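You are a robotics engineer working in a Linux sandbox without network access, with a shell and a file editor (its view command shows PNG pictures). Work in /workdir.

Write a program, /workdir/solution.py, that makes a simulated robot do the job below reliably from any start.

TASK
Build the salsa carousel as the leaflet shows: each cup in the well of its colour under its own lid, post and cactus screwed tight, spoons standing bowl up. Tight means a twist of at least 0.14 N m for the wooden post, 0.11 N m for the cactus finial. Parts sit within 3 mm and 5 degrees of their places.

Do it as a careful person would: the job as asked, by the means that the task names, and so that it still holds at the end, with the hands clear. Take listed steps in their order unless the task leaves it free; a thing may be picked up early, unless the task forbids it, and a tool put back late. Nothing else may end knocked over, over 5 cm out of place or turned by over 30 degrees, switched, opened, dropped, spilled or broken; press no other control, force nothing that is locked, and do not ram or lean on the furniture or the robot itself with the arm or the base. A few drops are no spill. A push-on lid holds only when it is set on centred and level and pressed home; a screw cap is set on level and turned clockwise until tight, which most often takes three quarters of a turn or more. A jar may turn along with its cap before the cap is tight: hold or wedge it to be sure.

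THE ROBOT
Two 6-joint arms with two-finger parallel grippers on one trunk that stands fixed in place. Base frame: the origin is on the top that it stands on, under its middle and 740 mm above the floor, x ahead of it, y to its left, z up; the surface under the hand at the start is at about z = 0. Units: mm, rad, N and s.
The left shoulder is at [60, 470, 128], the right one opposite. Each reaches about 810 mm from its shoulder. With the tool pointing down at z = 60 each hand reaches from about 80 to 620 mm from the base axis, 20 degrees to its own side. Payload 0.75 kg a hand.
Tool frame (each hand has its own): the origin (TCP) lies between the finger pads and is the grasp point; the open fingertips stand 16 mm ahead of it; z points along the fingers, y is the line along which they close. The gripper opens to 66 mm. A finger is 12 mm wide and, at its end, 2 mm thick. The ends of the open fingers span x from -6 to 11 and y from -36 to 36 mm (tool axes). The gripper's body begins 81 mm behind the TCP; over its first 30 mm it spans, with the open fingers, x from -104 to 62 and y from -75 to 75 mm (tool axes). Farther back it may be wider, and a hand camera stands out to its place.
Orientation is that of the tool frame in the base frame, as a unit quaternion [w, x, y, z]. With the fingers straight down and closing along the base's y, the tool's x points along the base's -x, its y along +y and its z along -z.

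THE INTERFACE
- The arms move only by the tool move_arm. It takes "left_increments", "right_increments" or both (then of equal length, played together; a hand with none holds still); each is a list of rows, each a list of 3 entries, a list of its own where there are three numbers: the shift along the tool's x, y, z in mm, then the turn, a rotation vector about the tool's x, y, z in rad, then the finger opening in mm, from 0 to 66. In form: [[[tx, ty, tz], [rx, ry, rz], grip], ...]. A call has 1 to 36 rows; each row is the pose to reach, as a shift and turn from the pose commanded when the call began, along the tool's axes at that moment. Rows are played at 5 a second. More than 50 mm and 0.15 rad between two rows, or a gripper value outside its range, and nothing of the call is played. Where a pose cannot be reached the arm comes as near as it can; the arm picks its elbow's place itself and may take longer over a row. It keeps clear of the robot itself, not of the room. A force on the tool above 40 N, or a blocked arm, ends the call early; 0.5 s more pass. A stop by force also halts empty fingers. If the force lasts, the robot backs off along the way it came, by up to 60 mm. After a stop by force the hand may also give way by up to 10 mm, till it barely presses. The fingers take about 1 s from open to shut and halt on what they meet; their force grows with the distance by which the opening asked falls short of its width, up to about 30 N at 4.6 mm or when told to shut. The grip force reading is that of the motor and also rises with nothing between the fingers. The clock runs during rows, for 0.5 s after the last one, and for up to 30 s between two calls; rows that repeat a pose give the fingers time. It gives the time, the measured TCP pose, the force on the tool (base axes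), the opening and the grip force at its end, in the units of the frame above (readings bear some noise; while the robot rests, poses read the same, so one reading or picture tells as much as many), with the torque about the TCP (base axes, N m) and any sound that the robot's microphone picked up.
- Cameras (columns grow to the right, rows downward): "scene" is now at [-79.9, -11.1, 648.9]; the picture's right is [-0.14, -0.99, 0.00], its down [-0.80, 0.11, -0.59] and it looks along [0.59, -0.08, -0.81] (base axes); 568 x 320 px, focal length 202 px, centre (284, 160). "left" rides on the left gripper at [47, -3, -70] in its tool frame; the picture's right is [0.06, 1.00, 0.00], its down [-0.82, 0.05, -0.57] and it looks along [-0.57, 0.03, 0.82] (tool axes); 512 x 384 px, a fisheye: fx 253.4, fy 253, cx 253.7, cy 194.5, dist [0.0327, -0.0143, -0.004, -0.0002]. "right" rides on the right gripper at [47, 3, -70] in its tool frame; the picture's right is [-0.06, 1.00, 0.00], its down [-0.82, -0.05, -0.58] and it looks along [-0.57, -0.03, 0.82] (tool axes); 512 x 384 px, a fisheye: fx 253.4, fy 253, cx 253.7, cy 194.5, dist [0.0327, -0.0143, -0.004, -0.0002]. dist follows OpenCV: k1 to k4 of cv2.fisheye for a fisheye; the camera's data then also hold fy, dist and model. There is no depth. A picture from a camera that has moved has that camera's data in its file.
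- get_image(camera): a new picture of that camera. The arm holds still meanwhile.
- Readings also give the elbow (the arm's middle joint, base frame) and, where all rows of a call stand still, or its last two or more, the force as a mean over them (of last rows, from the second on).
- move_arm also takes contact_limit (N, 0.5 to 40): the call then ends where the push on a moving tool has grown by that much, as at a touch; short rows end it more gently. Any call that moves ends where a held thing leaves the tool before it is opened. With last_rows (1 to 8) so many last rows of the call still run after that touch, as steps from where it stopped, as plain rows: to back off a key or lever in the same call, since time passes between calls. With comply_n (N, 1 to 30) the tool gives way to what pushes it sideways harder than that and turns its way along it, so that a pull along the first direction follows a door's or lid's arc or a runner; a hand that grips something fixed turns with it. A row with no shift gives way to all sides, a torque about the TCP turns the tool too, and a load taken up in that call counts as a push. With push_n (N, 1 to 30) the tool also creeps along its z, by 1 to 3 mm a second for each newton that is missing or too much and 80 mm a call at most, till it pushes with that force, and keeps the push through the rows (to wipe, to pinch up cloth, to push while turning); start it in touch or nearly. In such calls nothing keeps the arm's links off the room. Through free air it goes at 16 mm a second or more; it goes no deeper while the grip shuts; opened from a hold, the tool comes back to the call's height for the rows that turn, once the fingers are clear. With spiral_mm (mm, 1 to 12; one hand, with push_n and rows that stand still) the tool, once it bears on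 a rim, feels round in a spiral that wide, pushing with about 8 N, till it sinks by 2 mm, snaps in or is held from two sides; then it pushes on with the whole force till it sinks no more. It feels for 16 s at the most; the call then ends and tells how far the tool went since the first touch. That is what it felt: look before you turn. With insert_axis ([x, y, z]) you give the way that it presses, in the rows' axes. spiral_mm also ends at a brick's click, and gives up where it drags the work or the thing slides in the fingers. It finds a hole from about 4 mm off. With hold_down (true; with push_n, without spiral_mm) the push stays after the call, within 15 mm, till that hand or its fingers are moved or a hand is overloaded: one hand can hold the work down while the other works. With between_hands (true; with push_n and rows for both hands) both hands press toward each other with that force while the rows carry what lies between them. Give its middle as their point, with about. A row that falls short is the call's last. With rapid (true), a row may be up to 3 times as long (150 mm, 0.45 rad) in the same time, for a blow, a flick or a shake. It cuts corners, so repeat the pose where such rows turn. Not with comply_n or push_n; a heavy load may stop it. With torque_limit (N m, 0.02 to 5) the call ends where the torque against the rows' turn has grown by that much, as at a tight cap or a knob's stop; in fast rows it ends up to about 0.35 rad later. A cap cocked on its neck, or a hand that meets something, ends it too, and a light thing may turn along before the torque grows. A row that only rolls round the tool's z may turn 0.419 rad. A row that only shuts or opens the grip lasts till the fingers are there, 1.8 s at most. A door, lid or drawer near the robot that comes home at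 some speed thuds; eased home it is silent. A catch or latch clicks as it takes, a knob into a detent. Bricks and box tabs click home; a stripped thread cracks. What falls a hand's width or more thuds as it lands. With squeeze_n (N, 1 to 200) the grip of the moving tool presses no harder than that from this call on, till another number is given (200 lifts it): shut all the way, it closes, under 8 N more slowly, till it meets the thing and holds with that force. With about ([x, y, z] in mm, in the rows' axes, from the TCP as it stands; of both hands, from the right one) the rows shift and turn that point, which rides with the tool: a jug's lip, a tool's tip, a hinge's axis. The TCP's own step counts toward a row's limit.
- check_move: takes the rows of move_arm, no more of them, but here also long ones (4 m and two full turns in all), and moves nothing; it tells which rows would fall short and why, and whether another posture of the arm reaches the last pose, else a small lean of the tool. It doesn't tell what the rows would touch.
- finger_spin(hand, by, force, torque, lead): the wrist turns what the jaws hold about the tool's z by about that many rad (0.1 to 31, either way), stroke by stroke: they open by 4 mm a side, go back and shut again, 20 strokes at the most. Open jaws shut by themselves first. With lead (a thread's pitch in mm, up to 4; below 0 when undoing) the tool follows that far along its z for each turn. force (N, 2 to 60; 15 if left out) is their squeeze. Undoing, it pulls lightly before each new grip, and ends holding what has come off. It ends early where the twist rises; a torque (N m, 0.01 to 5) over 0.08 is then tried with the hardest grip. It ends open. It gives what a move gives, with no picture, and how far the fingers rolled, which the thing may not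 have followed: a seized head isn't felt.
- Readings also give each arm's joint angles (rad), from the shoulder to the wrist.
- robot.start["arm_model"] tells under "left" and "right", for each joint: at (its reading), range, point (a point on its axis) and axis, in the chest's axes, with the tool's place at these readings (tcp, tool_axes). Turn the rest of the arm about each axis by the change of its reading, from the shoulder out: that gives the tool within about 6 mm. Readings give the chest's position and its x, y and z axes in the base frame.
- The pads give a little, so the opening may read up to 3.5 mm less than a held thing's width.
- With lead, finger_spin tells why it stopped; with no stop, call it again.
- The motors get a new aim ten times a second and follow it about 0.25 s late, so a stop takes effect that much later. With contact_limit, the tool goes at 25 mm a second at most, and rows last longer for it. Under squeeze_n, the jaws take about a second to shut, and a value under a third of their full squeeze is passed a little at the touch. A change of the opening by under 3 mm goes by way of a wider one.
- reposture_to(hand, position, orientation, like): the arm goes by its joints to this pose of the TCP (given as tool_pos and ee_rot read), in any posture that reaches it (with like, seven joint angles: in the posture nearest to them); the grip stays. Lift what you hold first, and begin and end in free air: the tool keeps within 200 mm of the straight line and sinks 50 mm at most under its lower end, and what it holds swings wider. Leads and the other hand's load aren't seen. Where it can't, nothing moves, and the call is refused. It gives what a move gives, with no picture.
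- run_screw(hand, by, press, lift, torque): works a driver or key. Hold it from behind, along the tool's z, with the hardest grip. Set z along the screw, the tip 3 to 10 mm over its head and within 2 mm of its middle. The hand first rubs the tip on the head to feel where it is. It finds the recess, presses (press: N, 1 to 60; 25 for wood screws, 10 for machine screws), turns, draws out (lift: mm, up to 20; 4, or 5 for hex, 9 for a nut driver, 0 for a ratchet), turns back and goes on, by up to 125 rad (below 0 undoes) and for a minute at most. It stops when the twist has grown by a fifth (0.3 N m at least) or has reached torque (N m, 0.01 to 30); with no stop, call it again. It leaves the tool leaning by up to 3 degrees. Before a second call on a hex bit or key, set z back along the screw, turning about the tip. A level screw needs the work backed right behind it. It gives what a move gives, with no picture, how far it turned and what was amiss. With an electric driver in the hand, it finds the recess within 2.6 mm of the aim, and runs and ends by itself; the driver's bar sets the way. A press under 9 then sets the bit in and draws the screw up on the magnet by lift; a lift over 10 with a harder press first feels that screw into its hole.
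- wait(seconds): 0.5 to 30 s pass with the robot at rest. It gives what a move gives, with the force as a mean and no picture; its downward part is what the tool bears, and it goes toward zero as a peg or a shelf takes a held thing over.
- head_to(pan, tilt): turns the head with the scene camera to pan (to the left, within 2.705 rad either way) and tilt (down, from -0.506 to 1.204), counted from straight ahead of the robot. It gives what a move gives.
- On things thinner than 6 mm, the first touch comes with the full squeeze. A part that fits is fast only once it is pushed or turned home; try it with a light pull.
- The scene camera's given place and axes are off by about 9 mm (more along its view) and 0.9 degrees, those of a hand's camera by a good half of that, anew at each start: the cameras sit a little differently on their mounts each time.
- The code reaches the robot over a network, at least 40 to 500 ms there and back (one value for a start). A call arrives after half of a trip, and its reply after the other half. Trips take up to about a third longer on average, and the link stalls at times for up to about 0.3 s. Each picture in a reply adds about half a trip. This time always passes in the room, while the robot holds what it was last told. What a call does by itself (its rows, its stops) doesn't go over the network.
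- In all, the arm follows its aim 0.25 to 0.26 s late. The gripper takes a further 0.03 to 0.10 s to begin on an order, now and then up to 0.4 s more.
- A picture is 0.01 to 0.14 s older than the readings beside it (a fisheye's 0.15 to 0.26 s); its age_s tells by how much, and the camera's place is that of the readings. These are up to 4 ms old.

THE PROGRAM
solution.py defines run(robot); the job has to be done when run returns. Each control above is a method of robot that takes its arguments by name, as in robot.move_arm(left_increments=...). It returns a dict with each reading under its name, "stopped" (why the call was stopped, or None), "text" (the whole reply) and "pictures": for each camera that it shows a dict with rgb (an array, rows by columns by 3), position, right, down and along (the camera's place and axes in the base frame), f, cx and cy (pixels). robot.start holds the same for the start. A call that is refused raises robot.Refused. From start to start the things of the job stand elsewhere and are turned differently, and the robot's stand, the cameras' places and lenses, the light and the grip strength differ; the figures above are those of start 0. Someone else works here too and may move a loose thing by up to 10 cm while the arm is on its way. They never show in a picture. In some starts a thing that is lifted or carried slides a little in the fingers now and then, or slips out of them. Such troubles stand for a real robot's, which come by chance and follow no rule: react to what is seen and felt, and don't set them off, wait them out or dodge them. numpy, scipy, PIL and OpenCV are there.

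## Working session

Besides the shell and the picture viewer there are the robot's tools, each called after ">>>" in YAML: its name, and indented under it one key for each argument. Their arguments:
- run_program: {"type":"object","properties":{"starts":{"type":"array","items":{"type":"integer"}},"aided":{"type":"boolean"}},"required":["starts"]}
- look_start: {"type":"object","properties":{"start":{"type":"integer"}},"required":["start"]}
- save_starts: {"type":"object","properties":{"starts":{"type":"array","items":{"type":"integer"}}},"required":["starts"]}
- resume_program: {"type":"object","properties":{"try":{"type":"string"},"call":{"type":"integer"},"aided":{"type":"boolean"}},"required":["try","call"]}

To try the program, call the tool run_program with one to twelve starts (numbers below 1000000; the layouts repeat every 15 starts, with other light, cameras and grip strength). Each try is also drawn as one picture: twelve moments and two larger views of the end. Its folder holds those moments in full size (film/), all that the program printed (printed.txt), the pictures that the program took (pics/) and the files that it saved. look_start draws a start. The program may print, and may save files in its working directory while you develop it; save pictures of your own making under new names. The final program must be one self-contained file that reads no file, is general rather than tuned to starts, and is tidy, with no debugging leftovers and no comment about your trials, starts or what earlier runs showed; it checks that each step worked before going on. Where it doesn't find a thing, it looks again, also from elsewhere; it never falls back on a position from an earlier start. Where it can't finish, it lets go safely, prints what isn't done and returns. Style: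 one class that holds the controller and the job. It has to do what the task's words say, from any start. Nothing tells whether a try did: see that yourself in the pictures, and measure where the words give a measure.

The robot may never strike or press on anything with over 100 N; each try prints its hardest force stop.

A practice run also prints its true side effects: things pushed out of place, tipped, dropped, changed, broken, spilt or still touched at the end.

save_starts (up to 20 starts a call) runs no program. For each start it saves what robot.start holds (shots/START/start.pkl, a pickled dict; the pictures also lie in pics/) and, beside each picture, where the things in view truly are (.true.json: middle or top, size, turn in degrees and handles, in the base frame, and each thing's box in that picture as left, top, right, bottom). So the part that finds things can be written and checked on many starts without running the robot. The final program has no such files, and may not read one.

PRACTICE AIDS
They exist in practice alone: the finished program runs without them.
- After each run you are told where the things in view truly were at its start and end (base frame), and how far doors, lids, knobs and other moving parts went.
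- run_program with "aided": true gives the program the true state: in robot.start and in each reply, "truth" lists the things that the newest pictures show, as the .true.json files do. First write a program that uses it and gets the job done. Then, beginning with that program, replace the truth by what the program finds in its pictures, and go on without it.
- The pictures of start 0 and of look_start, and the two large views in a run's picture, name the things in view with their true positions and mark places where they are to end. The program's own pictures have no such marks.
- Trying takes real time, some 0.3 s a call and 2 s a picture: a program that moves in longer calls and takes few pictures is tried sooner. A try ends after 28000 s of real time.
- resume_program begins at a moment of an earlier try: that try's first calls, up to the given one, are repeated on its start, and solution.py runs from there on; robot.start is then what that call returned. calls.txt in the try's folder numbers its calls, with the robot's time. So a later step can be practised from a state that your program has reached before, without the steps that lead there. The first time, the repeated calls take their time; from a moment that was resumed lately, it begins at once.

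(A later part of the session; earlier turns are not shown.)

```bash
cd /workdir/dev && ls -la && wc -l p*.py && cat p0_geom.py p1_shapes.py
```

```text
total 228
drwxr-xr-x 2 agent agent  4096 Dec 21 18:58 .
drwxr-xr-x 7 agent agent  4096 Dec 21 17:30 ..
-rw-r--r-- 1 agent agent  1890 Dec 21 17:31 base0.py
-rw-r--r-- 1 agent agent   521 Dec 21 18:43 build.py
-rw-r--r-- 1 agent agent  2721 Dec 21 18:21 calib.py
-rw-r--r-- 1 agent agent  2203 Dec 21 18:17 det1.py
-rw-r--r-- 1 agent agent  5668 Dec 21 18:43 devwrap.py
-rw-r--r-- 1 agent agent  4148 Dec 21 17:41 dv.py
-rw-r--r-- 1 agent agent  8013 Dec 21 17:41 eng.py
-rw-r--r-- 1 agent agent  1293 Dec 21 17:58 fing.py
-rw-r--r-- 1 agent agent  2988 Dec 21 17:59 fing2.py
-rw-r--r-- 1 agent agent  3098 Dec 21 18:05 fing3.py
-rw-r--r-- 1 agent agent  1668 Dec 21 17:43 fit2.py
-rw-r--r-- 1 agent agent  2024 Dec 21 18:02 fit3.py
-rw-r--r-- 1 agent agent  1589 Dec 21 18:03 fit4.py
-rw-r--r-- 1 agent agent   945 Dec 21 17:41 fit_tt.py
-rw-r--r-- 1 agent agent  5120 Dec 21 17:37 geo.py
-rw-r--r-- 1 agent agent  2290 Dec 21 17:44 kin.py
-rw-r--r-- 1 agent agent  2164 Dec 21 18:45 lib.py
-rw-r--r-- 1 agent agent  1331 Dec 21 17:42 models0.py
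-rw-r--r-- 1 agent agent  1209 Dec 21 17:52 mot.py
-rw-r--r-- 1 agent agent   815 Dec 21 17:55 mot2.py
-rw-r--r-- 1 agent agent  3251 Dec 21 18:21 old_p3_kin.py
-rw-r--r-- 1 agent agent  2246 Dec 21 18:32 p0_geom.py
-rw-r--r-- 1 agent agent  6011 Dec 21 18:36 p1_shapes.py
-rw-r--r-- 1 agent agent 17927 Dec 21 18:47 p2_vision.py
-rw-r--r-- 1 agent agent  9195 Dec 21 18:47 p3_kin.py
-rw-r--r-- 1 agent agent  3241 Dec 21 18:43 p4_parts.py
-rw-r--r-- 1 agent agent 16079 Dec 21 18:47 p5_est.py
-rw-r--r-- 1 agent agent  9178 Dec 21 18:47 p6_move.py
-rw-r--r-- 1 agent agent  8611 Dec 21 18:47 p7_job.py
-rw-r--r-- 1 agent agent   459 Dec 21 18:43 s1.py
-rw-r--r-- 1 agent agent   928 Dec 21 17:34 sheet.py
-rw-r--r-- 1 agent agent  1903 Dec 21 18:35 t_cups.py
-rw-r--r-- 1 agent agent   727 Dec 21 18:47 t_fing.py
-rw-r--r-- 1 agent agent   438 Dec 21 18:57 t_play.py
-rw-r--r-- 1 agent agent  1119 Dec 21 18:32 t_survey.py
-rw-r--r-- 1 agent agent   966 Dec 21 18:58 t_tau.py
-rw-r--r-- 1 agent agent   950 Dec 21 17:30 undist.py
   85 p0_geom.py
  103 p1_shapes.py
  315 p2_vision.py
  164 p3_kin.py
   59 p4_parts.py
  280 p5_est.py
  177 p6_move.py
  180 p7_job.py
 1363 total
"""Builds the salsa carousel with two arms, guided by the head and hand cameras."""
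from copy import copy
from itertools import combinations, product
from types import SimpleNamespace

import cv2
import numpy as np
from scipy.linalg import block_diag
from scipy.spatial.transform import Rotation

# ---------------------------------------------------------------------------------------------
# Poses: 4 x 4 matrices in mm. A twist is (shift, rotation vector) about a given point.

UP = np.array([0.0, 0.0, 1.0])


def pose(position=(0, 0, 0), rotation=None):
    matrix = np.eye(4)
    matrix[:3, 3] = position
    if rotation is not None:
        matrix[:3, :3] = rotation
    return matrix


def turn(vector):
    return cv2.Rodrigues(np.asarray(vector, float).reshape(3, 1))[0]


def turn_vector(rotation):
    return Rotation.from_matrix(rotation).as_rotvec()


def turn_z(angle):
    return turn([0, 0, angle])


def rotation_of(columns):
    u, _, vt = np.linalg.svd(np.asarray(columns, float))
    return u @ vt


def inverse(matrix):
    return pose(-matrix[:3, :3].T @ matrix[:3, 3], matrix[:3, :3].T)


def apply(matrix, points):
    return np.asarray(points, float) @ matrix[:3, :3].T + matrix[:3, 3]


def twisted(matrix, twist, about=None):
    about = matrix[:3, 3] if about is None else about
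    rotation = turn(twist[3:])
    return pose(about + rotation @ (matrix[:3, 3] - about) + twist[:3], rotation @ matrix[:3, :3])


def twist_between(start, end):
    return np.r_[end[:3, 3] - start[:3, 3], turn_vector(end[:3, :3] @ start[:3, :3].T)]


def unit(vector):
    vector = np.asarray(vector, float)
    return vector / (np.linalg.norm(vector, axis=-1, keepdims=True) + 1e-12)


def align(source, target):
    """The smallest rotation that takes one direction to another."""
    axis = np.cross(source, target)
    return turn(unit(axis) * np.arctan2(np.linalg.norm(axis), np.dot(source, target)))


def wrap(angle, period=2 * np.pi):
    return (angle + period / 2) % period - period / 2


def heading(vector):
    return np.arctan2(vector[1], vector[0])


def level(angle):
    return np.array([np.cos(angle), np.sin(angle), 0.0])


def skew(v):
    return np.array([[0, -v[2], v[1]], [v[2], 0, -v[0]], [-v[1], v[0], 0.0]])


# ---------------------------------------------------------------------------------------------
# Shapes of the parts, made of turned pieces and slabs. They serve both vision and planning.

COLOURS = dict(
    table=(170, 170, 170), red=(180, 80, 72), yellow=(215, 170, 70), green=(80, 132, 88), blue=(72, 100, 152),
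    wood=(155, 105, 73), pine=(195, 158, 112), hole=(45, 28, 15), brass=(215, 175, 70), bronze=(115, 72, 20),
    white=(242, 238, 232), shade=(80, 72, 62), iron=(68, 66, 64), steel=(170, 170, 172), cream=(170, 163, 145),
    glaze=(128, 118, 102), teal=(55, 150, 140), paper=(215, 212, 200), print=(110, 75, 45), mixed=(150, 145, 130))
MATERIAL = {name: number for number, name in enumerate(COLOURS)}
WELL_COLOURS = ("yellow", "blue", "green", "red")
WELLS = [67.3 * level(np.pi / 4 + k * np.pi / 2) + 10 * UP for k in range(4)]
SOCKETS = [pose(86.3 * level(k * np.pi / 2) + 10 * UP, turn_z((k + 1) * np.pi / 2)) for k in range(4)]
RACK_HOLES = [pose((x, 0, 8)) for x in (-75, -25, 25, 75)]
SIDEWAYS = turn([0, np.pi / 2, 0])


def lathe(profile, position=(0, 0, 0), rotation=None):
    """A turned piece. Each entry is (radius, height), with the material where a new one begins."""
    outline = np.array([entry[:2] for entry in profile], float)
    names = []
    for entry in profile[:-1]:
        names.append(entry[2] if len(entry) > 2 else names[-1])
    radius, middle = outline[:, 0].max(), (outline[:, 1].min() + outline[:, 1].max()) / 2
    return SimpleNamespace(
        outline=outline - [0, middle], material=np.array([MATERIAL[name] for name in names]),
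        pose=pose(position, rotation) @ pose(middle * UP), half=np.array([radius, radius, np.ptp(outline[:, 1]) / 2]))


def rod(radius, low, high, material, position=(0, 0, 0), rotation=None):
    return lathe([(0, low, material), (radius, low), (radius, high), (0, high)], position, rotation)


def slab(size, material, position, rotation=None):
    return SimpleNamespace(outline=None, material=MATERIAL[material], pose=pose(position, rotation),
                           half=np.array(size) / 2)


def rim_points(piece):
    """Points round the two ends and the waist of a piece."""
    if piece.outline is None:
        return apply(piece.pose, np.array(list(product((-1, 1), repeat=3))) * piece.half)
    count = int(np.clip(piece.half[0] / 2, 8, 48))
    circle = np.array([level(angle) for angle in np.arange(count) * 2 * np.pi / count])
    heights = np.linspace(-1, 1, 2 + int(piece.half[2] / 8))
    return apply(piece.pose, np.vstack([(circle + height * UP) * piece.half for height in heights]))


def make_body(*pieces):
    points = np.vstack([rim_points(piece) for piece in pieces])
    middle = (points.min(0) + points.max(0)) / 2
    return SimpleNamespace(pieces=pieces, points=points, middle=middle,
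                           bound=np.linalg.norm(points - middle, axis=1).max() + 1)


def turntable_body():
    wells = [lathe([(28, 0, colour), (28, 4.4), (23.7, 4.4), (23.25, 0)], place)
             for colour, place in zip(WELL_COLOURS, WELLS)]
    sockets = [lathe([(10.5, 0, "bronze"), (10.5, 23.4, "brass"), (7.5, 23.4), (5.9, 21.5, "hole"), (5.9, 0)],
                     place[:3, 3]) for place in SOCKETS]
    return make_body(lathe([(6.4, 0, "wood"), (105, 0), (105, 10), (18, 10)]),
                     lathe([(18, 10, "wood"), (18, 34), (6.4, 34, "hole"), (6.4, 10), (6.4, 0)]), *wells, *sockets)


def cup_body(colour):
    return make_body(lathe([(0, 0, colour), (21.5, 0), (21.5, 5), (25.7, 12), (27.5, 21, "mixed"), (27.6, 28, "cream"),
                            (27.6, 37, colour), (27.9, 44), (27, 46), (24, 44.7, "glaze"), (23, 25),
                            (17, 5, "shade"), (0, 5)]))


def lid_body(colour):
    return make_body(lathe([(0, 0, colour), (22.5, 0), (22.5, 4.2), (27.7, 4.2), (27.7, 7.4), (7, 12)]),
                     lathe([(7, 12, colour), (7, 26.5), (5.5, 28), (0, 28)]))


def cactus_body():
    limbs = [lathe([(0, 29, "green"), (5, 33), (5, 50), (3, 52.5), (0, 52.5)], (x, 0, 0)) for x in (-18.7, 18.7)]
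    return make_body(lathe([(3, 6, "hole"), (3, 0, "brass"), (11, 0, "bronze"), (11, 11.5, "brass"), (7.8, 11.5)]),
                     lathe([(7.8, 11.5, "green"), (7.8, 58.3), (6.3, 61.1), (3.8, 62.3), (0, 62.3)]), *limbs,
                     lathe([(0, -20, "green"), (5, -14), (5, 14), (0, 20)], (0, 0, 30), SIDEWAYS))


def leaflet_body():
    lean = turn([0, 0.5, 0])
    pictures = [(150, 215, 33, "iron"), (50, 208, 33, "shade"), (-50, 223, 34, "print"), (-150, 212, 34, "mixed"),
                (150, 128, 30, "mixed"), (50, 128, 30, "mixed"), (-55, 125, 27, "mixed"), (-150, 122, 24, "mixed"),
                (150, 36, 24, "mixed"), (22, 42, 35, "print"), (-126, 45, 34, "print")]
    return make_body(slab((8, 420, 310), "paper", lean @ [4, 0, 155], lean),
                     *[rod(radius, -0.5, 0, colour, lean @ [0, y, z], lean @ SIDEWAYS)
                       for y, z, radius, colour in pictures])


FOOT = make_body(lathe([(0, 0, "iron"), (70, 0), (70, 7), (30, 12), (6, 12)]),
                 lathe([(6, 12, "steel"), (6, 62), (4, 62.7), (4, 77), (0, 77)]))
RING = make_body(lathe([(6.4, 0, "white"), (27, 0, "glaze"), (27, 8, "white"), (6.4, 8, "shade"), (6.4, 0)]))
COLLAR = make_body(lathe([(6.4, 0, "brass"), (14, 0, "bronze"), (14, 8, "brass"), (6.4, 8, "hole"), (6.4, 0)]))
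POST = make_body(lathe([(4, 8, "hole"), (4, 0, "brass"), (11.5, 0, "bronze"), (11.5, 12, "wood"), (11.5, 74.5),
                        (2.9, 74.5)]), lathe([(2.9, 74.5, "steel"), (2.9, 83), (0, 83)]))
SPOON = make_body(lathe([(0, 0, "teal"), (4, 0), (5.4, 2), (5.4, 66), (4, 70), (2, 70)]), rod(2, 70, 84, "mixed"),
                  *[rod(radius, -4, 1, "mixed", (0, 0, z), turn([-np.pi / 2, 0, 0]))
                    for radius, z in ((11, 95), (11, 105))])
RACK = make_body(slab((200, 56, 30), "pine", (0, 0, 15)))
PEG_BLOCK = make_body(slab((140, 56, 15), "pine", (0, 0, 7.5)), *[rod(3, 15, 27, "pine", (x, 0, 0)) for x in (-36, 36)])
```

```bash
cd /workdir/dev && cat p3_kin.py p4_parts.py
```

```text
# ---------------------------------------------------------------------------------------------
# Arm kinematics. An error vector describes how the true arm differs from the one that is read.

JOINTS = [0, 1, 3, 4, 5, 6]
OFFSETS, SAG, BASE, LINKS, WRIST, DRIFT = (
    slice(0, 6), slice(6, 9), slice(9, 15), slice(15, 21), slice(21, 27), slice(27, 33))
DRIFT_SIGMA = np.r_[[0.4] * 3, [0.002] * 3]
ERROR_SIGMA = np.r_[0.015, 0.02, 0.02, 0.045, 0.045, 0.045, [0.008] * 3, 5, 5, 3, [0.008] * 3, [2.0] * 6,
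                    1, 1, 2, [0.005] * 3, DRIFT_SIGMA]
NO_ERROR = np.zeros(len(ERROR_SIGMA))
STRIDE = np.repeat([36.0, 0.13], 3)  # The usual shift and turn of one row.
PLAY = np.array([3, 12, 8.5, 4, 4, 4]) / 1000  # How far friction holds each joint behind its command.
DOWN = np.diag([-1.0, 1.0, -1.0])


def make_chain(model, chest):
    """The arm with all its joints at zero, where it stands straight up."""
    chain = SimpleNamespace(
        points=np.array(model["point"], float)[JOINTS] + chest, axes=unit(np.array(model["axis"], float)[JOINTS]),
        tool=pose(np.array(model["tcp"]) + chest, rotation_of(np.array(model["tool_axes"]).T)),
        limits=np.array(model["range"])[JOINTS])
    chain.tool, chain.points, chain.axes = forward(chain, -np.array(model["at"])[JOINTS])
    return chain


def forward(chain, joints, error=NO_ERROR):
    """Tool pose, joint points and joint axes at these joint angles."""
    angles, shoulder = joints + error[OFFSETS], chain.points[1]
    upper, fore = np.sin(joints[1]), np.sin(joints[1] + joints[2])
    angles[[1, 2, 4]] += error[SAG] * [upper + fore, fore, np.sin(joints[1] + joints[2] + joints[4])]
    rotation = turn(error[BASE][3:])
    shift = error[BASE][:3] + shoulder - rotation @ shoulder
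    points, axes = np.empty((6, 3)), np.empty((6, 3))
    for j in range(6):
        if j in (2, 3):
            shift = shift + rotation @ error[LINKS][3 * j - 6:3 * j - 3]
        points[j], axes[j] = rotation @ chain.points[j] + shift, rotation @ chain.axes[j]
        rotation = rotation @ turn(chain.axes[j] * angles[j])
        shift = points[j] - rotation @ chain.points[j]
    tool = pose(shift, rotation) @ chain.tool @ pose(error[WRIST][:3], turn(error[WRIST][3:]))
    return twisted(tool, error[DRIFT]), points, axes


def ideal_joints(chain, target):
    """Joint angles of a flawless arm, elbow up and wrist bent down, or None out of reach."""
    shoulder, elbow, wrist = chain.points[[1, 2, 4]]
    upper, fore = np.linalg.norm(elbow - shoulder), np.linalg.norm(wrist - elbow)
    reach = apply(target @ inverse(chain.tool), wrist) - shoulder
    bend = (reach @ reach - upper ** 2 - fore ** 2) / (2 * upper * fore)
    if abs(bend) >= 1:
        return None
    bend = np.arccos(bend)
    lean = np.arctan2(np.hypot(*reach[:2]), reach[2]) - np.arctan2(fore * np.sin(bend), upper + fore * np.cos(bend))
    hand = (turn_z(heading(reach)) @ turn([0, lean + bend, 0])).T @ target[:3, :3] @ chain.tool[:3, :3].T
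    crook = np.arctan2(*(elbow - shoulder)[[0, 2]])
    sense = np.sign(chain.axes[:, 2])
    return np.array([sense[0] * heading(reach), lean - crook, bend + crook, sense[3] * heading(hand[:, 2]),
                     np.arccos(np.clip(hand[2, 2], -1, 1)), sense[5] * np.arctan2(hand[2, 1], -hand[2, 0])])


def solve_joints(chain, target, error=NO_ERROR, rounds=3):
    """Joint readings at which the true tool is at the target, or None."""
    aim, joints = target, ideal_joints(chain, target)
    for _ in range(rounds):
        if joints is None:
            return None
        aim = aim @ inverse(forward(chain, joints, error)[0]) @ target
        joints = ideal_joints(chain, aim)
    inside = joints is not None and (joints > chain.limits[:, 0] + 0.03).all() and (joints < chain.limits[:, 1] - 0.03).all()
    return joints if inside and joints[2] > 0.36 and joints[4] > 0.2 else None


def refine_joints(chain, joints, tool, joint_sigma, turn_sigma):
    """Sharpens rounded joint readings by a reading of the tool's pose."""
    expected, points, axes = forward(chain, joints)
    jacobian = np.hstack([np.cross(axes, expected[:3, 3] - points), axes]).T
    noise = np.diag(np.repeat([0.1, turn_sigma], 3) ** 2) / joint_sigma ** 2
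    return joints + jacobian.T @ np.linalg.solve(jacobian @ jacobian.T + noise, twist_between(expected, tool))


def error_jacobian(chain, joints, error):
    tool = forward(chain, joints, error)[0]
    return np.stack([twist_between(tool, forward(chain, joints, error + step)[0]) / step.max()
                     for step in np.diag(ERROR_SIGMA * 1e-3)], 1)


def strides(start, end, stride=STRIDE):
    return np.linalg.norm((twist_between(start, end) / stride).reshape(2, 3), axis=1).max()


def eased(length):
    """Fractions of a way that is this many full steps long, starting and ending gently."""
    time = np.linspace(0, 1, int(np.ceil(1.25 * length + min(length, 1.0))) + 1)[1:]
    return np.where(time < 0.2, time ** 2 / 0.32, np.where(time > 0.8, 1 - (1 - time) ** 2 / 0.32, (time - 0.1) / 0.8))


# ---------------------------------------------------------------------------------------------
# The gripper's shape, and clearances.

PAD = np.array([3.7, 0.0, 13.0])  # Where a thing is held: the middle of the pads, just behind their tips.
MAX_OPENING = 66.0
FINGER_OUTLINE = [((8.7, 1.67, 16), (19.4, 25.4, -38), 22), ((-1.2, 0, 16), (-27, 7.1, -55), 26),
                  ((8.7, 0, 16), (-1.2, 0, 16), 8), ((2.3, 1.8, -2.2), (-16.2, 7, -54), 16),
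                  ((2.3, 1.8, -2.2), (10.4, 5.9, -42.5), 10)]
FINGER_HULLS = [[(8.7, 0, 16), (-1.2, 0, 16), (8.7, 1.7, 16), (-30, 7.5, -63), (19.4, 25.4, -38), (19.4, 5, -38),
                 (15, 26, -63)],
                [(x, y, z) for x, z in ((20, -40), (28, -46), (31, -54), (28, -62), (22, -81), (-35, -81), (-30, -63))
                 for y in (6.5, 29)]]
FINGER = np.array([(x, y, 16 - back, 0.05 * back) for back in (0, 4, 8, 13, 19, 26, 34, 43, 54, 66, 80)
                   for x in np.linspace(-1.2 - 0.36 * back, 8.7 + (0.2 if back < 55 else 0.3) * back, 3)
                   for y in (0.1 * back, min(1.7 + 0.44 * back, 29))])
PALM = np.array([(x, y, z, 16) for x in np.linspace(-94, 52, 8) for y in np.linspace(-65, 65, 7)
                 for z in (-91, -120, -150) if z == -91 or x in (-94, 52) or abs(y) == 65]
                + [(47, 0, -76, 18), (0, 0, -190, 50)])
MAST = make_body(rod(52, 0, 45, "iron"), rod(28, 0, 400, "iron", (5, 0, 30), turn([0, -0.36, 0])))
ARM_BASE = make_body(rod(108, 0, 20, "iron"), rod(72, 20, 90, "iron"), rod(55, 90, 170, "iron"),
                     slab((110, 110, 80), "iron", (-130, 0, 40)))
HAND = make_body(slab((170, 150, 80), "iron", (-21, 0, -121)), slab((60, 120, 97), "iron", (0, 0, -32)),
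                 rod(50, -240, -160, "iron"))
LINK = make_body(rod(42, -40, 345, "iron"))
TABLE = make_body(slab((2000, 2000, 20), "table", (0, 0, -10)))


def on_fingers(points, opening):
    """Points on one shut finger, repeated on both fingers at this opening."""
    points = np.array(points, float)
    points[:, 1] += opening / 2
    mirrored = points.copy()
    mirrored[:, 1] *= -1
    return [points, mirrored]


def finger_edges(view, tool, opening):
    runs = [(start + np.linspace(0.05, 0.75, count)[:, None] * np.subtract(end, start), np.subtract(end, start))
            for start, end, count in FINGER_OUTLINE]
    points = np.vstack(on_fingers(np.vstack([run for run, _ in runs]), opening))
    tangents = np.vstack(on_fingers(np.vstack([np.tile(unit(along), (len(run), 1)) for run, along in runs]), 0))
    inside = np.repeat(np.vstack(on_fingers([(-1, 4.9, -33)], opening)), len(points) // 2, 0)
    pixels, normals = edge_normals(view, apply(tool, points), tangents @ tool[:3, :3].T)
    normals *= np.sign(((pixels - project(view, apply(tool, inside))) * normals).sum(1))[:, None]
    return SimpleNamespace(points=points, normals=normals, contrast=np.tile([1.0, 0, 0], (len(points), 1)))


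def hand_balls(opening):
    """Balls (x, y, z, radius) that fill the gripper."""
    return np.vstack([*on_fingers(FINGER, min(opening, MAX_OPENING)), PALM])


def make_solids(scene):
    pieces = [(piece, where @ piece.pose) for body, where in scene for piece in body.pieces]
    return SimpleNamespace(frames=np.array([frame for _, frame in pieces]), half=np.array([p.half for p, _ in pieces]),
                           turned=np.array([piece.outline is not None for piece, _ in pieces]))


def distances(solids, points):
    """The distance from each point to the nearest solid, where that is under 60 mm."""
    centres, reach = solids.frames[:, :3, 3], np.einsum("mij,mj->mi", abs(solids.frames[:, :3, :3]), solids.half) + 60
    near = ((centres + reach > points.min(0)) & (centres - reach < points.max(0))).all(1)
    local = abs((points - centres[near, None]) @ solids.frames[near, :3, :3])
    beyond, turned = local - solids.half[near, None], solids.turned[near]
    beyond[turned, :, 0] = np.hypot(local[turned, :, 0], local[turned, :, 1]) - solids.half[near][turned, :1]
    beyond[turned, :, 1] = -1e3
    return (np.linalg.norm(np.maximum(beyond, 0), axis=2) + np.minimum(beyond.max(2), 0)).min(0, initial=60)

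# ---------------------------------------------------------------------------------------------
# The things on the table, in the order in which they are looked for.

ROUND = np.radians(np.arange(0, 360, 15))
ON_TABLE = np.array([1, 1, 0, 0, 0, 0.0])


def grip(height, width, tilts, azimuths=ROUND, cost=0.0):
    """A family of grasps: the pads on the thing's axis at this height, the hand leaning by these degrees."""
    return SimpleNamespace(height=height, width=width, tilts=np.radians(tilts), azimuths=azimuths, cost=cost)


def grasp_pose(family, azimuth, tilt):
    return pose(family.height * UP, turn_z(azimuth) @ turn([0, -tilt, 0]) @ DOWN) @ pose(-PAD)


def approach(tool, lift):
    """A tool pose, poses on the way that the fingers come and go, and the pose that much higher."""
    return [tool, pose(lift * UP) @ tool, tool @ pose(-60 * UP), tool @ pose(-25 * UP)]


def describe(name, body, colour, yaws=(0,), pitches=(), grips=(), entry=0.0):
    """Yaws: upright turns that look different. Pitches: ways to lie. Entry: how deep it sinks into its place."""
    return dict(name=name, body=body, colour=colour, yaws=np.radians(yaws), pitches=np.radians(pitches), grips=grips,
                entry=entry)


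def inventory():
    steep, slanted = (0, 12, -12, 24, -24, 36, -36), (0, 12, -12, 24, -24, 36, -36, 48, -48, 60, -60, 75, -75, 90, -90)
    half_turn, facing = np.arange(0, 180, 15), np.radians([0, 180])
    yield describe("leaflet", leaflet_body(), "print", range(-20, 21, 5))
    yield describe("turntable", turntable_body(), "wood", range(0, 360, 15), grips=[grip(21, 36, steep[:5])], entry=57)
    yield describe("foot", FOOT, "iron")
    yield describe("rack", RACK, "pine", half_turn)
    yield describe("peg block", PEG_BLOCK, "pine", half_turn)
    for colour in WELL_COLOURS:
        yield describe(f"{colour} lid", lid_body(colour), colour, pitches=(140,), grips=[grip(20, 14, slanted)], entry=5)
        yield describe(f"{colour} cup", cup_body(colour), colour, pitches=(90,), grips=[grip(30, 55, slanted)], entry=5)
    yield describe("cactus", cactus_body(), "green", half_turn, (90,), entry=9,
                   grips=[grip(42, 15.6, slanted, facing), grip(42, 47.4, slanted, facing + np.pi / 2)])
    yield describe("post", POST, "wood", pitches=(90,), grips=[grip(58, 23, steep), grip(42, 23, slanted[7:])], entry=15)
    yield describe("ring", RING, "white", grips=[grip(4.7, 54, steep[:1]), grip(6.5, 54, steep[1:5])], entry=65)
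    yield describe("collar", COLLAR, "brass", grips=[grip(4.7, 28, steep[:1]), grip(6.5, 28, steep[1:5])], entry=23)
    for number in range(1, 5):
        yield describe(f"spoon {number}", SPOON, "teal", half_turn[::3], (90,), entry=24,
                       grips=[grip(52, 10.8, slanted[5:], facing + np.pi / 2)])


def stances(thing, fallen):
    """Poses in which a thing can rest on the table."""
    rotations = [turn_z(yaw) for yaw in thing.yaws]
    if fallen:
        rotations += [turn_z(yaw) @ turn([pitch, 0, 0]) for pitch in thing.pitches for yaw in ROUND]
    return [pose(-(thing.body.points @ rotation[2]).min() * UP, rotation) for rotation in rotations]


HEAD_ANGLES = [(0, 1.0), (0.6, 1.0), (-0.6, 1.0), (0, 0.8), (0, 1.2)]
TRAVEL_ROOM = 24.0
```

```bash
cd /workdir/dev && cat p5_est.py p6_move.py
```

```text
class CarouselBuilder:
    """Keeps one joint estimate of arms, cameras and things, and builds the carousel by it.

    The estimate is a tree of nodes with a common covariance. A node's parent is the table (None),
    the arm that carries it or the thing that it sits on.
    """

    def __init__(self, robot):
        self.robot, self.nodes, self.covariance = robot, [], np.zeros((0, 0))
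        self.neck = self.add_node("neck", None, np.eye(4), np.zeros(6))
        self.head = self.add_node("scene", self.neck, np.eye(4), [6, 6, 9, 0.01, 0.01, 0.01])
        self.arms = [self.add_arm(name, robot.start) for name in ("left", "right")]
        self.things = {details["name"]: self.add_node(parent=None, relative=np.eye(4), sigma=np.zeros(6), found=False,
                                                      confirmed=False, seen=None, seat=None, **details) for details in inventory()}
        self.spoons = [thing for thing in self.things.values() if thing.body is SPOON]
        self.sides = TABLE_LOW[1], TABLE_HIGH[1]
        self.read(robot.start)

    # ----- The estimate

    def add_node(self, name, parent, relative, sigma, chain=None, **details):
        first = len(self.covariance)
        self.covariance = block_diag(self.covariance, np.diag(np.square(sigma)))
        self.nodes.append(SimpleNamespace(name=name, parent=parent, relative=relative, chain=chain,
                                          slots=slice(first, len(self.covariance)), **details))
        return self.nodes[-1]

    def add_arm(self, name, start):
        model = start["arm_model"][name]
        chain, joints = make_chain(model, np.array(start["chest position"])), np.array(model["at"])[JOINTS]
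        arm = self.add_node(name, None, forward(chain, joints)[0], ERROR_SIGMA, chain, error=NO_ERROR.copy(),
                            joints=joints, command=joints, expected=joints, sense=np.zeros(6), opening=MAX_OPENING,
                            held=None, jacobian=None)
        arm.mount = inverse(arm.relative) @ make_view(start["pictures"][name]).pose
        arm.camera = self.add_node(name, arm, arm.mount, [5, 5, 5, 0.008, 0.008, 0.008])
        return arm

    def place(self, node):
        return np.eye(4) if node is None else self.place(node.parent) @ node.relative

    def lineage(self, node):
        return [] if node is None else [node, *self.lineage(node.parent)]

    def sensitivity(self, node, other):
        """How errors in the estimate move a node against another, as a twist about the first."""
        about, jacobian = self.place(node)[:3, 3], np.zeros((6, len(self.covariance)))
        for sign, link in [(1, link) for link in self.lineage(node)] + [(-1, link) for link in self.lineage(other)]:
            where = self.place(link)
            if link.chain and link.jacobian is None:
                link.jacobian = error_jacobian(link.chain, link.joints, link.error)
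            own = link.jacobian if link.chain else np.kron(np.eye(2), where[:3, :3])
            jacobian[:, link.slots] += sign * np.vstack([own[:3] - skew(about - where[:3, 3]) @ own[3:], own[3:]])
        return jacobian

    def spread(self, node, other):
        jacobian = self.sensitivity(node, other)
        return jacobian @ self.covariance @ jacobian.T

    def tie(self, node, other, measured, information, pull=0):
        """Iterated Kalman update by a measured pose of one node in the frame of another."""
        total = np.zeros(len(self.covariance))
        for _ in range(2):
            jacobian = self.sensitivity(node, other)
            miss = twist_between(self.place(node), self.place(other) @ measured) + jacobian @ total
            cross = self.covariance @ jacobian.T
            gain = cross @ np.linalg.inv(np.eye(6) + information @ jacobian @ cross)
            step = gain @ (information @ miss + pull) - total
            total += step
            for each in self.nodes:
                if each.chain:
                    each.error = each.error + step[each.slots]
                    each.relative = forward(each.chain, each.joints, each.error)[0]
                    each.jacobian = each.jacobian if abs(step[each.slots][OFFSETS]).max() < 0.003 else None
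                else:
                    each.relative = each.relative @ pose(step[each.slots][:3], turn(step[each.slots][3:]))
        self.covariance -= gain @ information @ cross.T
        self.covariance = (self.covariance + self.covariance.T) / 2

    def attach(self, node, parent):
        where, change = self.place(node), np.eye(len(self.covariance))
        change[node.slots] = np.kron(np.eye(2), where[:3, :3].T) @ self.sensitivity(node, parent)
        node.parent, node.relative = parent, inverse(self.place(parent)) @ where
        self.covariance = change @ self.covariance @ change.T

    def loosen(self, node, sigma):
        """Allows for a movement of the node by about this twist, in the base's axes."""
        if node.chain:
            slots, axes = slice(node.slots.start + DRIFT.start, node.slots.stop), np.eye(6)
        else:
            slots, axes = node.slots, np.kron(np.eye(2), self.place(node)[:3, :3])
        self.covariance[slots, slots] += axes.T @ np.diag(np.square(sigma)) @ axes

    def put(self, thing, parent, relative, sigma):
        """Forgets all that was known about where a thing is."""
        self.covariance[thing.slots], self.covariance[:, thing.slots] = 0, 0
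        thing.parent, thing.relative, thing.found = parent, relative, True
        self.loosen(thing, sigma)

    def set_joints(self, arm, joints):
        """The arm's small, unmodelled error fades and builds up anew as it moves."""
        moved = twist_between(arm.relative, forward(arm.chain, joints, arm.error)[0])
        kept = np.exp(-np.linalg.norm(moved * [1, 1, 1, 150, 150, 150]) / 150)
        drift = slice(arm.slots.start + DRIFT.start, arm.slots.stop)
        arm.error[DRIFT] *= kept
        self.covariance[drift] *= kept
        self.covariance[:, drift] *= kept
        self.loosen(arm, DRIFT_SIGMA * np.sqrt(1 - kept ** 2))
        arm.joints, arm.relative = joints, forward(arm.chain, joints, arm.error)[0]
        arm.jacobian = arm.jacobian if kept > 0.98 else None

    def read(self, reply):
        for arm in self.arms:
            rotation = Rotation.from_quat(np.roll(reply[f"{arm.name}_ee_rot"], -1)).as_matrix()
            self.set_joints(arm, refine_joints(arm.chain, np.array(reply[f"{arm.name}_joint angles"])[JOINTS],
                                               pose(reply[f"{arm.name}_tool_pos"], rotation), 0.00035, 0.001))
            arm.width = reply[f"{arm.name}_gripper_width"]
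        return reply

    def scene(self, but=()):
        return [(thing.body, self.place(thing)) for thing in self.things.values() if thing.found and thing not in but]

    def limbs(self, arm):
        points = forward(arm.chain, arm.joints, arm.error)[1]
        return [(HAND, arm.relative), *[(LINK, pose(points[a], align(UP, unit(points[b] - points[a]))))
                                        for a, b in ((1, 2), (2, 4))]]

    def stands(self):
        return [(MAST, np.eye(4)), *[(ARM_BASE, pose(arm.chain.points[0] * [1, 1, 0])) for arm in self.arms]]

    # ----- Looking

    def photograph(self, arm=None):
        """A picture by an arm's camera, or by the head's, with the robot left out of it."""
        camera = arm.camera if arm else self.head
        view = make_view(self.robot.get_image(camera=camera.name)["pictures"][camera.name])
        if arm:
            self.set_joints(arm, refine_joints(arm.chain, arm.joints, view.pose @ inverse(arm.mount), 0.003, 0.0002))
        else:
            self.neck.relative = view.pose
        view.camera, view.pose = camera, self.place(camera)
        for hull in FINGER_HULLS if arm else ():
            for finger in on_fingers(hull, arm.width):
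                blind_out(view, apply(arm.relative, finger), 3)
        for body, where in self.stands() + [limb for other in self.arms if other is not arm for limb in self.limbs(other)]:
            for piece in body.pieces:
                blind_out(view, apply(where, rim_points(piece)), 1)
        develop(view)
        return view

    def fit_fingers(self, arm):
        view = make_view(self.robot.get_image(camera=arm.name)["pictures"][arm.name])
        develop(view)
        view.pose = self.place(arm.camera)
        spread = self.spread(arm, arm.camera) + np.diag([0.3] * 3 + [0.002] * 3) ** 2
        fits = [fit_pose(view, lambda where: finger_edges(view, where, arm.width), arm.relative @ pose(guess), spread,
                         coarse) for guess in product([0], (-6, 0, 6), (-10, 0, 10)) for coarse in ((7,), (18, 12, 7))]
        return max(fits, key=lambda fit: fit.share)

    def calibrate_camera(self, arm):
        """Finds how the camera sits on the hand, once the fingers' outline agrees at two openings."""
        mounts = []
        for number, opening in enumerate((66, 36, 52, 28, 60, 42, 66, 32)):
            if number > 2:
                self.travel(arm, self.parking(arm) + [0, 0, 0, 0, 0.4, (number - 5) * 0.9])
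            self.play(arm, [], opening, rests=4)
            fit = self.fit_fingers(arm)
            if fit.share > 0.5:
                mounts.append(inverse(fit.pose) @ self.place(arm.camera))
                if any(np.linalg.norm((mount - mounts[-1])[:3, 3]) < 1 for mount in mounts[:-1]):
                    self.accept(arm, arm.camera, fit, np.diag([0.15] * 3 + [0.002] * 3) ** 2)
                    return
        raise RuntimeError(f"the {arm.name} camera does not make out the fingers")

    def accept(self, node, camera, fit, floor):
        """Takes a fitted pose into the estimate, trusting it no further than the shapes are true."""
        damping = np.linalg.inv(np.eye(6) + fit.information @ floor)
        information, pull = damping @ fit.information, damping @ fit.pull
        measured, miss = inverse(self.place(camera)) @ fit.pose, twist_between(self.place(node), fit.pose)
        surprise = miss @ np.linalg.solve(np.eye(6) + information @ self.spread(node, camera), information @ miss)
        if surprise > 25 and not node.chain:
            resting = node.parent is None and self.place(node)[2, 2] > 0.99
            self.loosen(node, abs(miss) * ([1, 1, 0, 0, 0, 1] if resting else 1))
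            if camera.parent.chain and node.parent is not camera.parent:
                self.loosen(camera.parent, 2 * DRIFT_SIGMA)
        self.tie(node, camera, measured, information, pull)
        return surprise

    def observe(self, view, thing, doubt=1.0):
        """Measures a thing where it should be, give or take doubt mm. None if it is not in view."""
        view.pose, where = self.place(view.camera), self.place(thing)
        sight = apply(where, thing.body.middle) - view.pose[:3, 3]
        pixel, along = np.linalg.norm(sight) / view.focal[0], np.outer(unit(sight), unit(sight))
        if visible(view, project(view, apply(where, thing.body.points))).mean() < 0.2:
            return None
        spread = self.spread(thing, view.camera) + np.diag(np.repeat([doubt, 0.02 * doubt], 3)) ** 2
        blur = np.sqrt(np.linalg.eigvalsh((np.eye(3) - along) @ spread[:3, :3] @ (np.eye(3) - along))[-1])
        if blur > 6 * pixel and unit(sight)[2] < -0.4 and thing.parent not in self.arms:
            score, shift = match_template(view, self.with_riders(thing, where), 3 * blur)
            if score < 0.45:
                return False
            where = pose(shift) @ where
            known = block_diag((4 * pixel) ** 2 * (np.eye(3) + 15 * along), np.eye(3))
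            spread = np.linalg.inv(np.linalg.inv(spread) + np.linalg.inv(known))
        others = self.scene(but=[thing])
        fit = fit_pose(view, lambda at: body_edges(view, thing.body, at, others), where, spread)
        if fit.information is None:
            return None
        if fit.share < 0.5:
            return False
        coarseness = 0.25 * pixel / thing.body.bound
        self.accept(thing, view.camera, fit, block_diag(
            (0.1 + 0.3 * pixel) ** 2 * np.eye(3) + (coarseness + 0.003) ** 2 * sight @ sight * along,
            (coarseness + 0.004) ** 2 * np.eye(3)))
        thing.confirmed |= view.camera is not self.head
        return True

    def with_riders(self, thing, where):
        """The thing at this pose, with all that sits on it."""
        change = where @ inverse(self.place(thing))
        return [(thing.body, where)] + [(other.body, change @ self.place(other)) for other in self.things.values()
                                        if thing in self.lineage(other.parent)]

    def look(self, arm, *wanted):
        """Measures all that is near a hand's camera. Tells whether the wanted things are where they should be."""
        view = self.photograph(arm)
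        sizes = {name: thing.body.bound / np.linalg.norm(apply(self.place(thing), thing.body.middle) - view.pose[:3, 3])
                 for name, thing in self.things.items() if thing.found and name != "leaflet"}
        for name in sorted(sizes, key=sizes.get, reverse=True):
            thing = self.things[name]
            near = np.linalg.norm(self.place(thing)[:3, 3] - view.pose[:3, 3]) < (300 if thing.confirmed else 400)
            thing.seen = self.observe(view, thing) if near or thing in wanted else None
        for thing in wanted:
            thing.seen = thing.seen or self.observe(view, thing, 5.0)
        self.view = view
        return all(thing.seen for thing in wanted)

    def search(self, view, thing, fallen=True, least=0.5):
        """Looks for a thing all over the table, except where other things are known to be."""
        view = copy(view)
        for other in self.things.values():
            if other.found and thing not in self.lineage(other):
                for piece in other.body.pieces:
                    blind_out(view, apply(self.place(other), rim_points(piece)), 0)
        best, middle, options = (least, None), thing.body.middle, stances(thing, fallen)
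        for spot in colour_spots(view, thing.colour, min(thing.body.bound, 60), min(middle[2], 100), 5 + 15 // len(options)):
            for stance in options if self.sides[0] < spot[1] < self.sides[1] else ():
                where = pose((spot - apply(stance, middle)) * [1, 1, 0]) @ stance
                score, shift = match_template(view, self.with_riders(thing, where), 0.8 * thing.body.bound)
                if score > best[0] and self.sides[0] < spot[1] + shift[1] < self.sides[1]:
                    best = score, pose(shift) @ where
        if best[1] is None:
            return False
        where = pose(match_template(view, self.with_riders(thing, best[1]), 10)[1]) @ best[1]
        upright = where[2, 2] > 0.99
        yaw = 0.01 if upright and len(thing.yaws) == 1 else 0.2
        self.put(thing, None, where, [20, 20, 0.1, 0.001, 0.001, yaw] if upright else [20, 20, 2, 0.12, 0.12, yaw])
        thing.confirmed, thing.score = False, best[0]
        return True

    def survey(self):
        """Finds the things with the head's camera, from several angles if need be."""
        for spoon, hole in zip(self.spoons, RACK_HOLES):
            self.put(spoon, self.things["rack"], hole, [0.5, 0.5, 0.5, 0.03, 0.03, 0.1])
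            spoon.found = False
        for pan, tilt in HEAD_ANGLES:
            missing = [thing for thing in self.things.values() if not thing.found and thing not in self.spoons]
            if not missing:
                break
            self.read(self.robot.head_to(pan=pan, tilt=tilt))
            view = self.photograph()
            if pan == 0:
                self.sides = table_sides(view)
            for least, thing in product((0.75, 0.5, 0.35), missing):
                if not thing.found and self.search(view, thing, thing.name in ("post", "cactus"),
                                                   0.4 if thing.name == "leaflet" else least):
                    self.observe(view, thing, 0.0)
                for spoon in self.spoons:
                    spoon.found = self.things["rack"].found

    # ----- Moving

    def play(self, arm, path, opening=None, rests=1, free=True, **options):
        """Leads the arm through these joint readings, commanding ahead by what friction holds back.

        After a free move, what the arm falls short by counts as its sag. Otherwise it stays as a push.
        """
        arm.opening = arm.opening if opening is None else min(opening, MAX_OPENING)
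        commands = [arm.command]
        for joints in path:
            change = (joints - arm.expected) * (abs(joints - arm.expected) > 0.0004)
            sense = np.where(change, np.sign(change), arm.sense)
            start, end = commands[-1], commands[-1] + change + (sense - arm.sense) * PLAY
            count = int(strides(forward(arm.chain, start)[0], forward(arm.chain, end)[0]) / 1.12) + 1
            commands += list(np.linspace(start, end, count + 1)[1:])
            arm.expected, arm.sense = arm.expected + change, sense
        commands = commands[1:] + commands[-1:] * rests
        while commands:
            origin, rows = inverse(forward(arm.chain, arm.command)[0]), []
            while commands and len(rows) < 36 and (not rows or np.linalg.norm(rows[-1][1]) < 2.8):
                arm.command = commands.pop(0)
                step = origin @ forward(arm.chain, arm.command)[0]
                rows.append([step[:3, 3].tolist(), turn_vector(step[:3, :3]).tolist(), float(arm.opening)])
            reply = self.read(self.robot.move_arm(**{f"{arm.name}_increments": rows}, **options))
            if reply["stopped"] or abs(arm.command - arm.joints).max() > 0.12:
                self.resume(arm)
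                if options:
                    return reply
                raise RuntimeError(f"the {arm.name} arm was stopped: {reply['stopped'] or 'it fell short'}")
        if free:
            arm.expected = arm.joints
        return reply

    def resume(self, arm):
        """The robot has taken the arm's command to wherever the arm is."""
        arm.command, arm.expected, arm.sense = arm.joints, arm.joints, np.zeros(6)

    def joint_path(self, arm, corners):
        path = []
        for start, end in zip(corners, corners[1:]):
            tools = [forward(arm.chain, joints)[0] for joints in np.linspace(start, end, 7)]
            length = 6 * max(strides(a, b) for a, b in zip(tools, tools[1:]))
            path += [start + part * (end - start) for part in eased(length)] if length > 1e-6 else []
        return path

    def swing(self, arm, corners, opening=None, rests=2):
        self.play(arm, self.joint_path(arm, [arm.expected, *corners]), opening, rests)

    def joints_for(self, arm, tool):
        joints = solve_joints(arm.chain, tool, arm.error)
        if joints is None:
            raise RuntimeError(f"a pose is beyond the {arm.name} arm")
        return joints

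    def slide(self, arm, target, step=12.0, **options):
        """Moves the tool along a straight line, by step mm a row."""
        start = forward(arm.chain, arm.expected, arm.error)[0]
        parts = eased(max(strides(start, target, np.repeat([step, 0.1], 3)), 0.01))
        return self.play(arm, [self.joints_for(arm, twisted(start, part * twist_between(start, target)))
                               for part in parts], **options)

    def settle(self, arm, target, tolerance=0.35, step=12.0):
        for _ in range(5):
            if strides(arm.relative, target, np.repeat([1, 0.012], 3)) < tolerance:
                break
            self.slide(arm, target, step)

    def relax(self, arm):
        """Takes back any push on what the hand bears on, so that it stays put when it lets go."""
        arm.expected = arm.expected + arm.sense * PLAY
        arm.sense = np.sign(arm.joints - arm.expected)
        self.play(arm, [arm.joints])
        arm.sense = np.zeros(6)

    # ----- Finding room

    def obstacles(self, arm, but=()):
        return [*self.scene(but), *self.stands(), *[limb for other in self.arms if other is not arm
                                                    for limb in self.limbs(other)]]

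    def clearance(self, arm, joints, balls, solids):
        tool, points, _ = forward(arm.chain, joints, arm.error)
        forearm = points[2] + np.linspace(0.4, 1, 5)[:, None] * (points[4] - points[2])
        return (distances(solids, np.vstack([apply(tool, balls[:, :3]), forearm])) - np.r_[balls[:, 3], [35] * 5]).min()

    def raised(self, arm, joints, height):
        """A posture that much higher, drawn in toward the shoulder as far as need be."""
        tool, points, _ = forward(arm.chain, joints, arm.error)
        inward = unit((points[0] - points[4]) * [1, 1, 0])
        postures = (solve_joints(arm.chain, pose(height * UP + pull * inward) @ tool, arm.error, 1)
                    for pull in (0, 20, 45, 80, 120))
        return next((posture for posture in postures if posture is not None), None) if height else joints

    def travel(self, arm, joints, opening=None):
        """Takes the arm, and what it holds, to a posture by the lowest way that is clear."""
        balls = hand_balls(max(arm.width, opening or 0))
        if arm.held:
            balls = np.vstack([balls, np.pad(apply(arm.held.relative, arm.held.body.points), ((0, 0), (0, 1)))])
        solids = make_solids([*self.obstacles(arm, [arm.held]), (TABLE, np.eye(4))])

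        def room(start, end, enough=-np.inf):
            least = np.inf
            for posture in self.joint_path(arm, [start, (start + end) / 2, end]) + [end]:
                least = min(least, self.clearance(arm, posture, balls, solids))
                if least < enough:
                    break
            return least

        ends = []
        for end in (arm.joints, joints):
            above = [(height, self.raised(arm, end, height)) for height in (0, 20, 45, 75, 115, 165, 230)]
            tightest = min(self.clearance(arm, end, balls, solids) - 1.5, 6)
            ends.append([(height, posture) for height, posture in above
                         if posture is not None and room(end, posture, tightest) >= tightest])
        best = 4, None
        for (_, first), (_, second) in sorted(product(*ends), key=lambda pair: pair[0][0] + pair[1][0]):
            least = room(first, second, best[0] + 1)
            if least >= best[0] + 1:
                best = least, [first, second, joints]
            if least >= TRAVEL_ROOM:
                break
        if best[1] is None:
            raise RuntimeError(f"the {arm.name} arm finds no clear way")
        self.swing(arm, best[1], opening)

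    def parking(self, arm):
        return self.joints_for(arm, pose((330, arm.chain.points[0][1], 250), DOWN))

    def park(self, arm):
        if abs(self.parking(arm) - arm.joints).max() > 0.15:
            self.travel(arm, self.parking(arm))

    def take_turn(self, arm):
        for other in self.arms:
            if other is not arm:
                self.park(other)

    def posture_cost(self, arm, tools, opening, close, apart):
        """How awkward the first of these tool poses is; infinite unless all of them are in reach and clear.

        The fingers may come right up to the close solids, and should keep away from the others.
        """
        cost, balls = None, hand_balls(opening)
        for tool in tools:
            joints = solve_joints(arm.chain, tool, arm.error, 1)
            if joints is None or abs(joints[5]) > 2.8 or self.clearance(arm, joints, balls, close) < 0.3:
                return np.inf
            room = self.clearance(arm, joints, balls, apart)
            if room < 2.5:
                return np.inf
            awkward = 12 / room + 8 * max(0.65 - joints[2], 0) + 0.3 * abs(joints[5]) + 0.5 * abs(joints[3])
            cost = awkward if cost is None else max(cost, awkward)
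        return cost

    def view_from(self, arm, point, distance=120.0):
        """A clear posture with the hand aimed at a point from about this far, and its cost."""
        apart, close = make_solids(self.obstacles(arm)), make_solids([(TABLE, np.eye(4))])
        best = np.inf, None
        for tilt, further in product(np.radians([0, 20, -20, 40, -40, 55]), (0, 50)):
            for azimuth in ROUND[::2] if 3 * abs(tilt) + further / 50 < best[0] else ():
                tool = pose(point, turn_z(azimuth) @ turn([0, -tilt, 0]) @ DOWN) @ pose(-(distance + further) * UP)
                cost = 3 * abs(tilt) + further / 50 + self.posture_cost(arm, [tool], MAX_OPENING, close, apart)
                best = min(best, (cost, tool), key=lambda each: each[0])
        return best

    def visit(self, thing, distance=120.0):
        """Takes a hand's camera to a thing and looks. Gives the arm."""
        point = apply(self.place(thing), thing.body.middle)
        options = [(*self.view_from(arm, point, distance), arm) for arm in self.arms]
        _, tool, arm = min(options, key=lambda each: each[0] + np.linalg.norm(each[2].chain.points[0] - point) / 200)
        if tool is None:
            raise RuntimeError(f"no hand can get a look at the {thing.name}")
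        self.take_turn(arm)
        self.travel(arm, self.joints_for(arm, tool), MAX_OPENING)
        self.look(arm, thing)
        return arm
```

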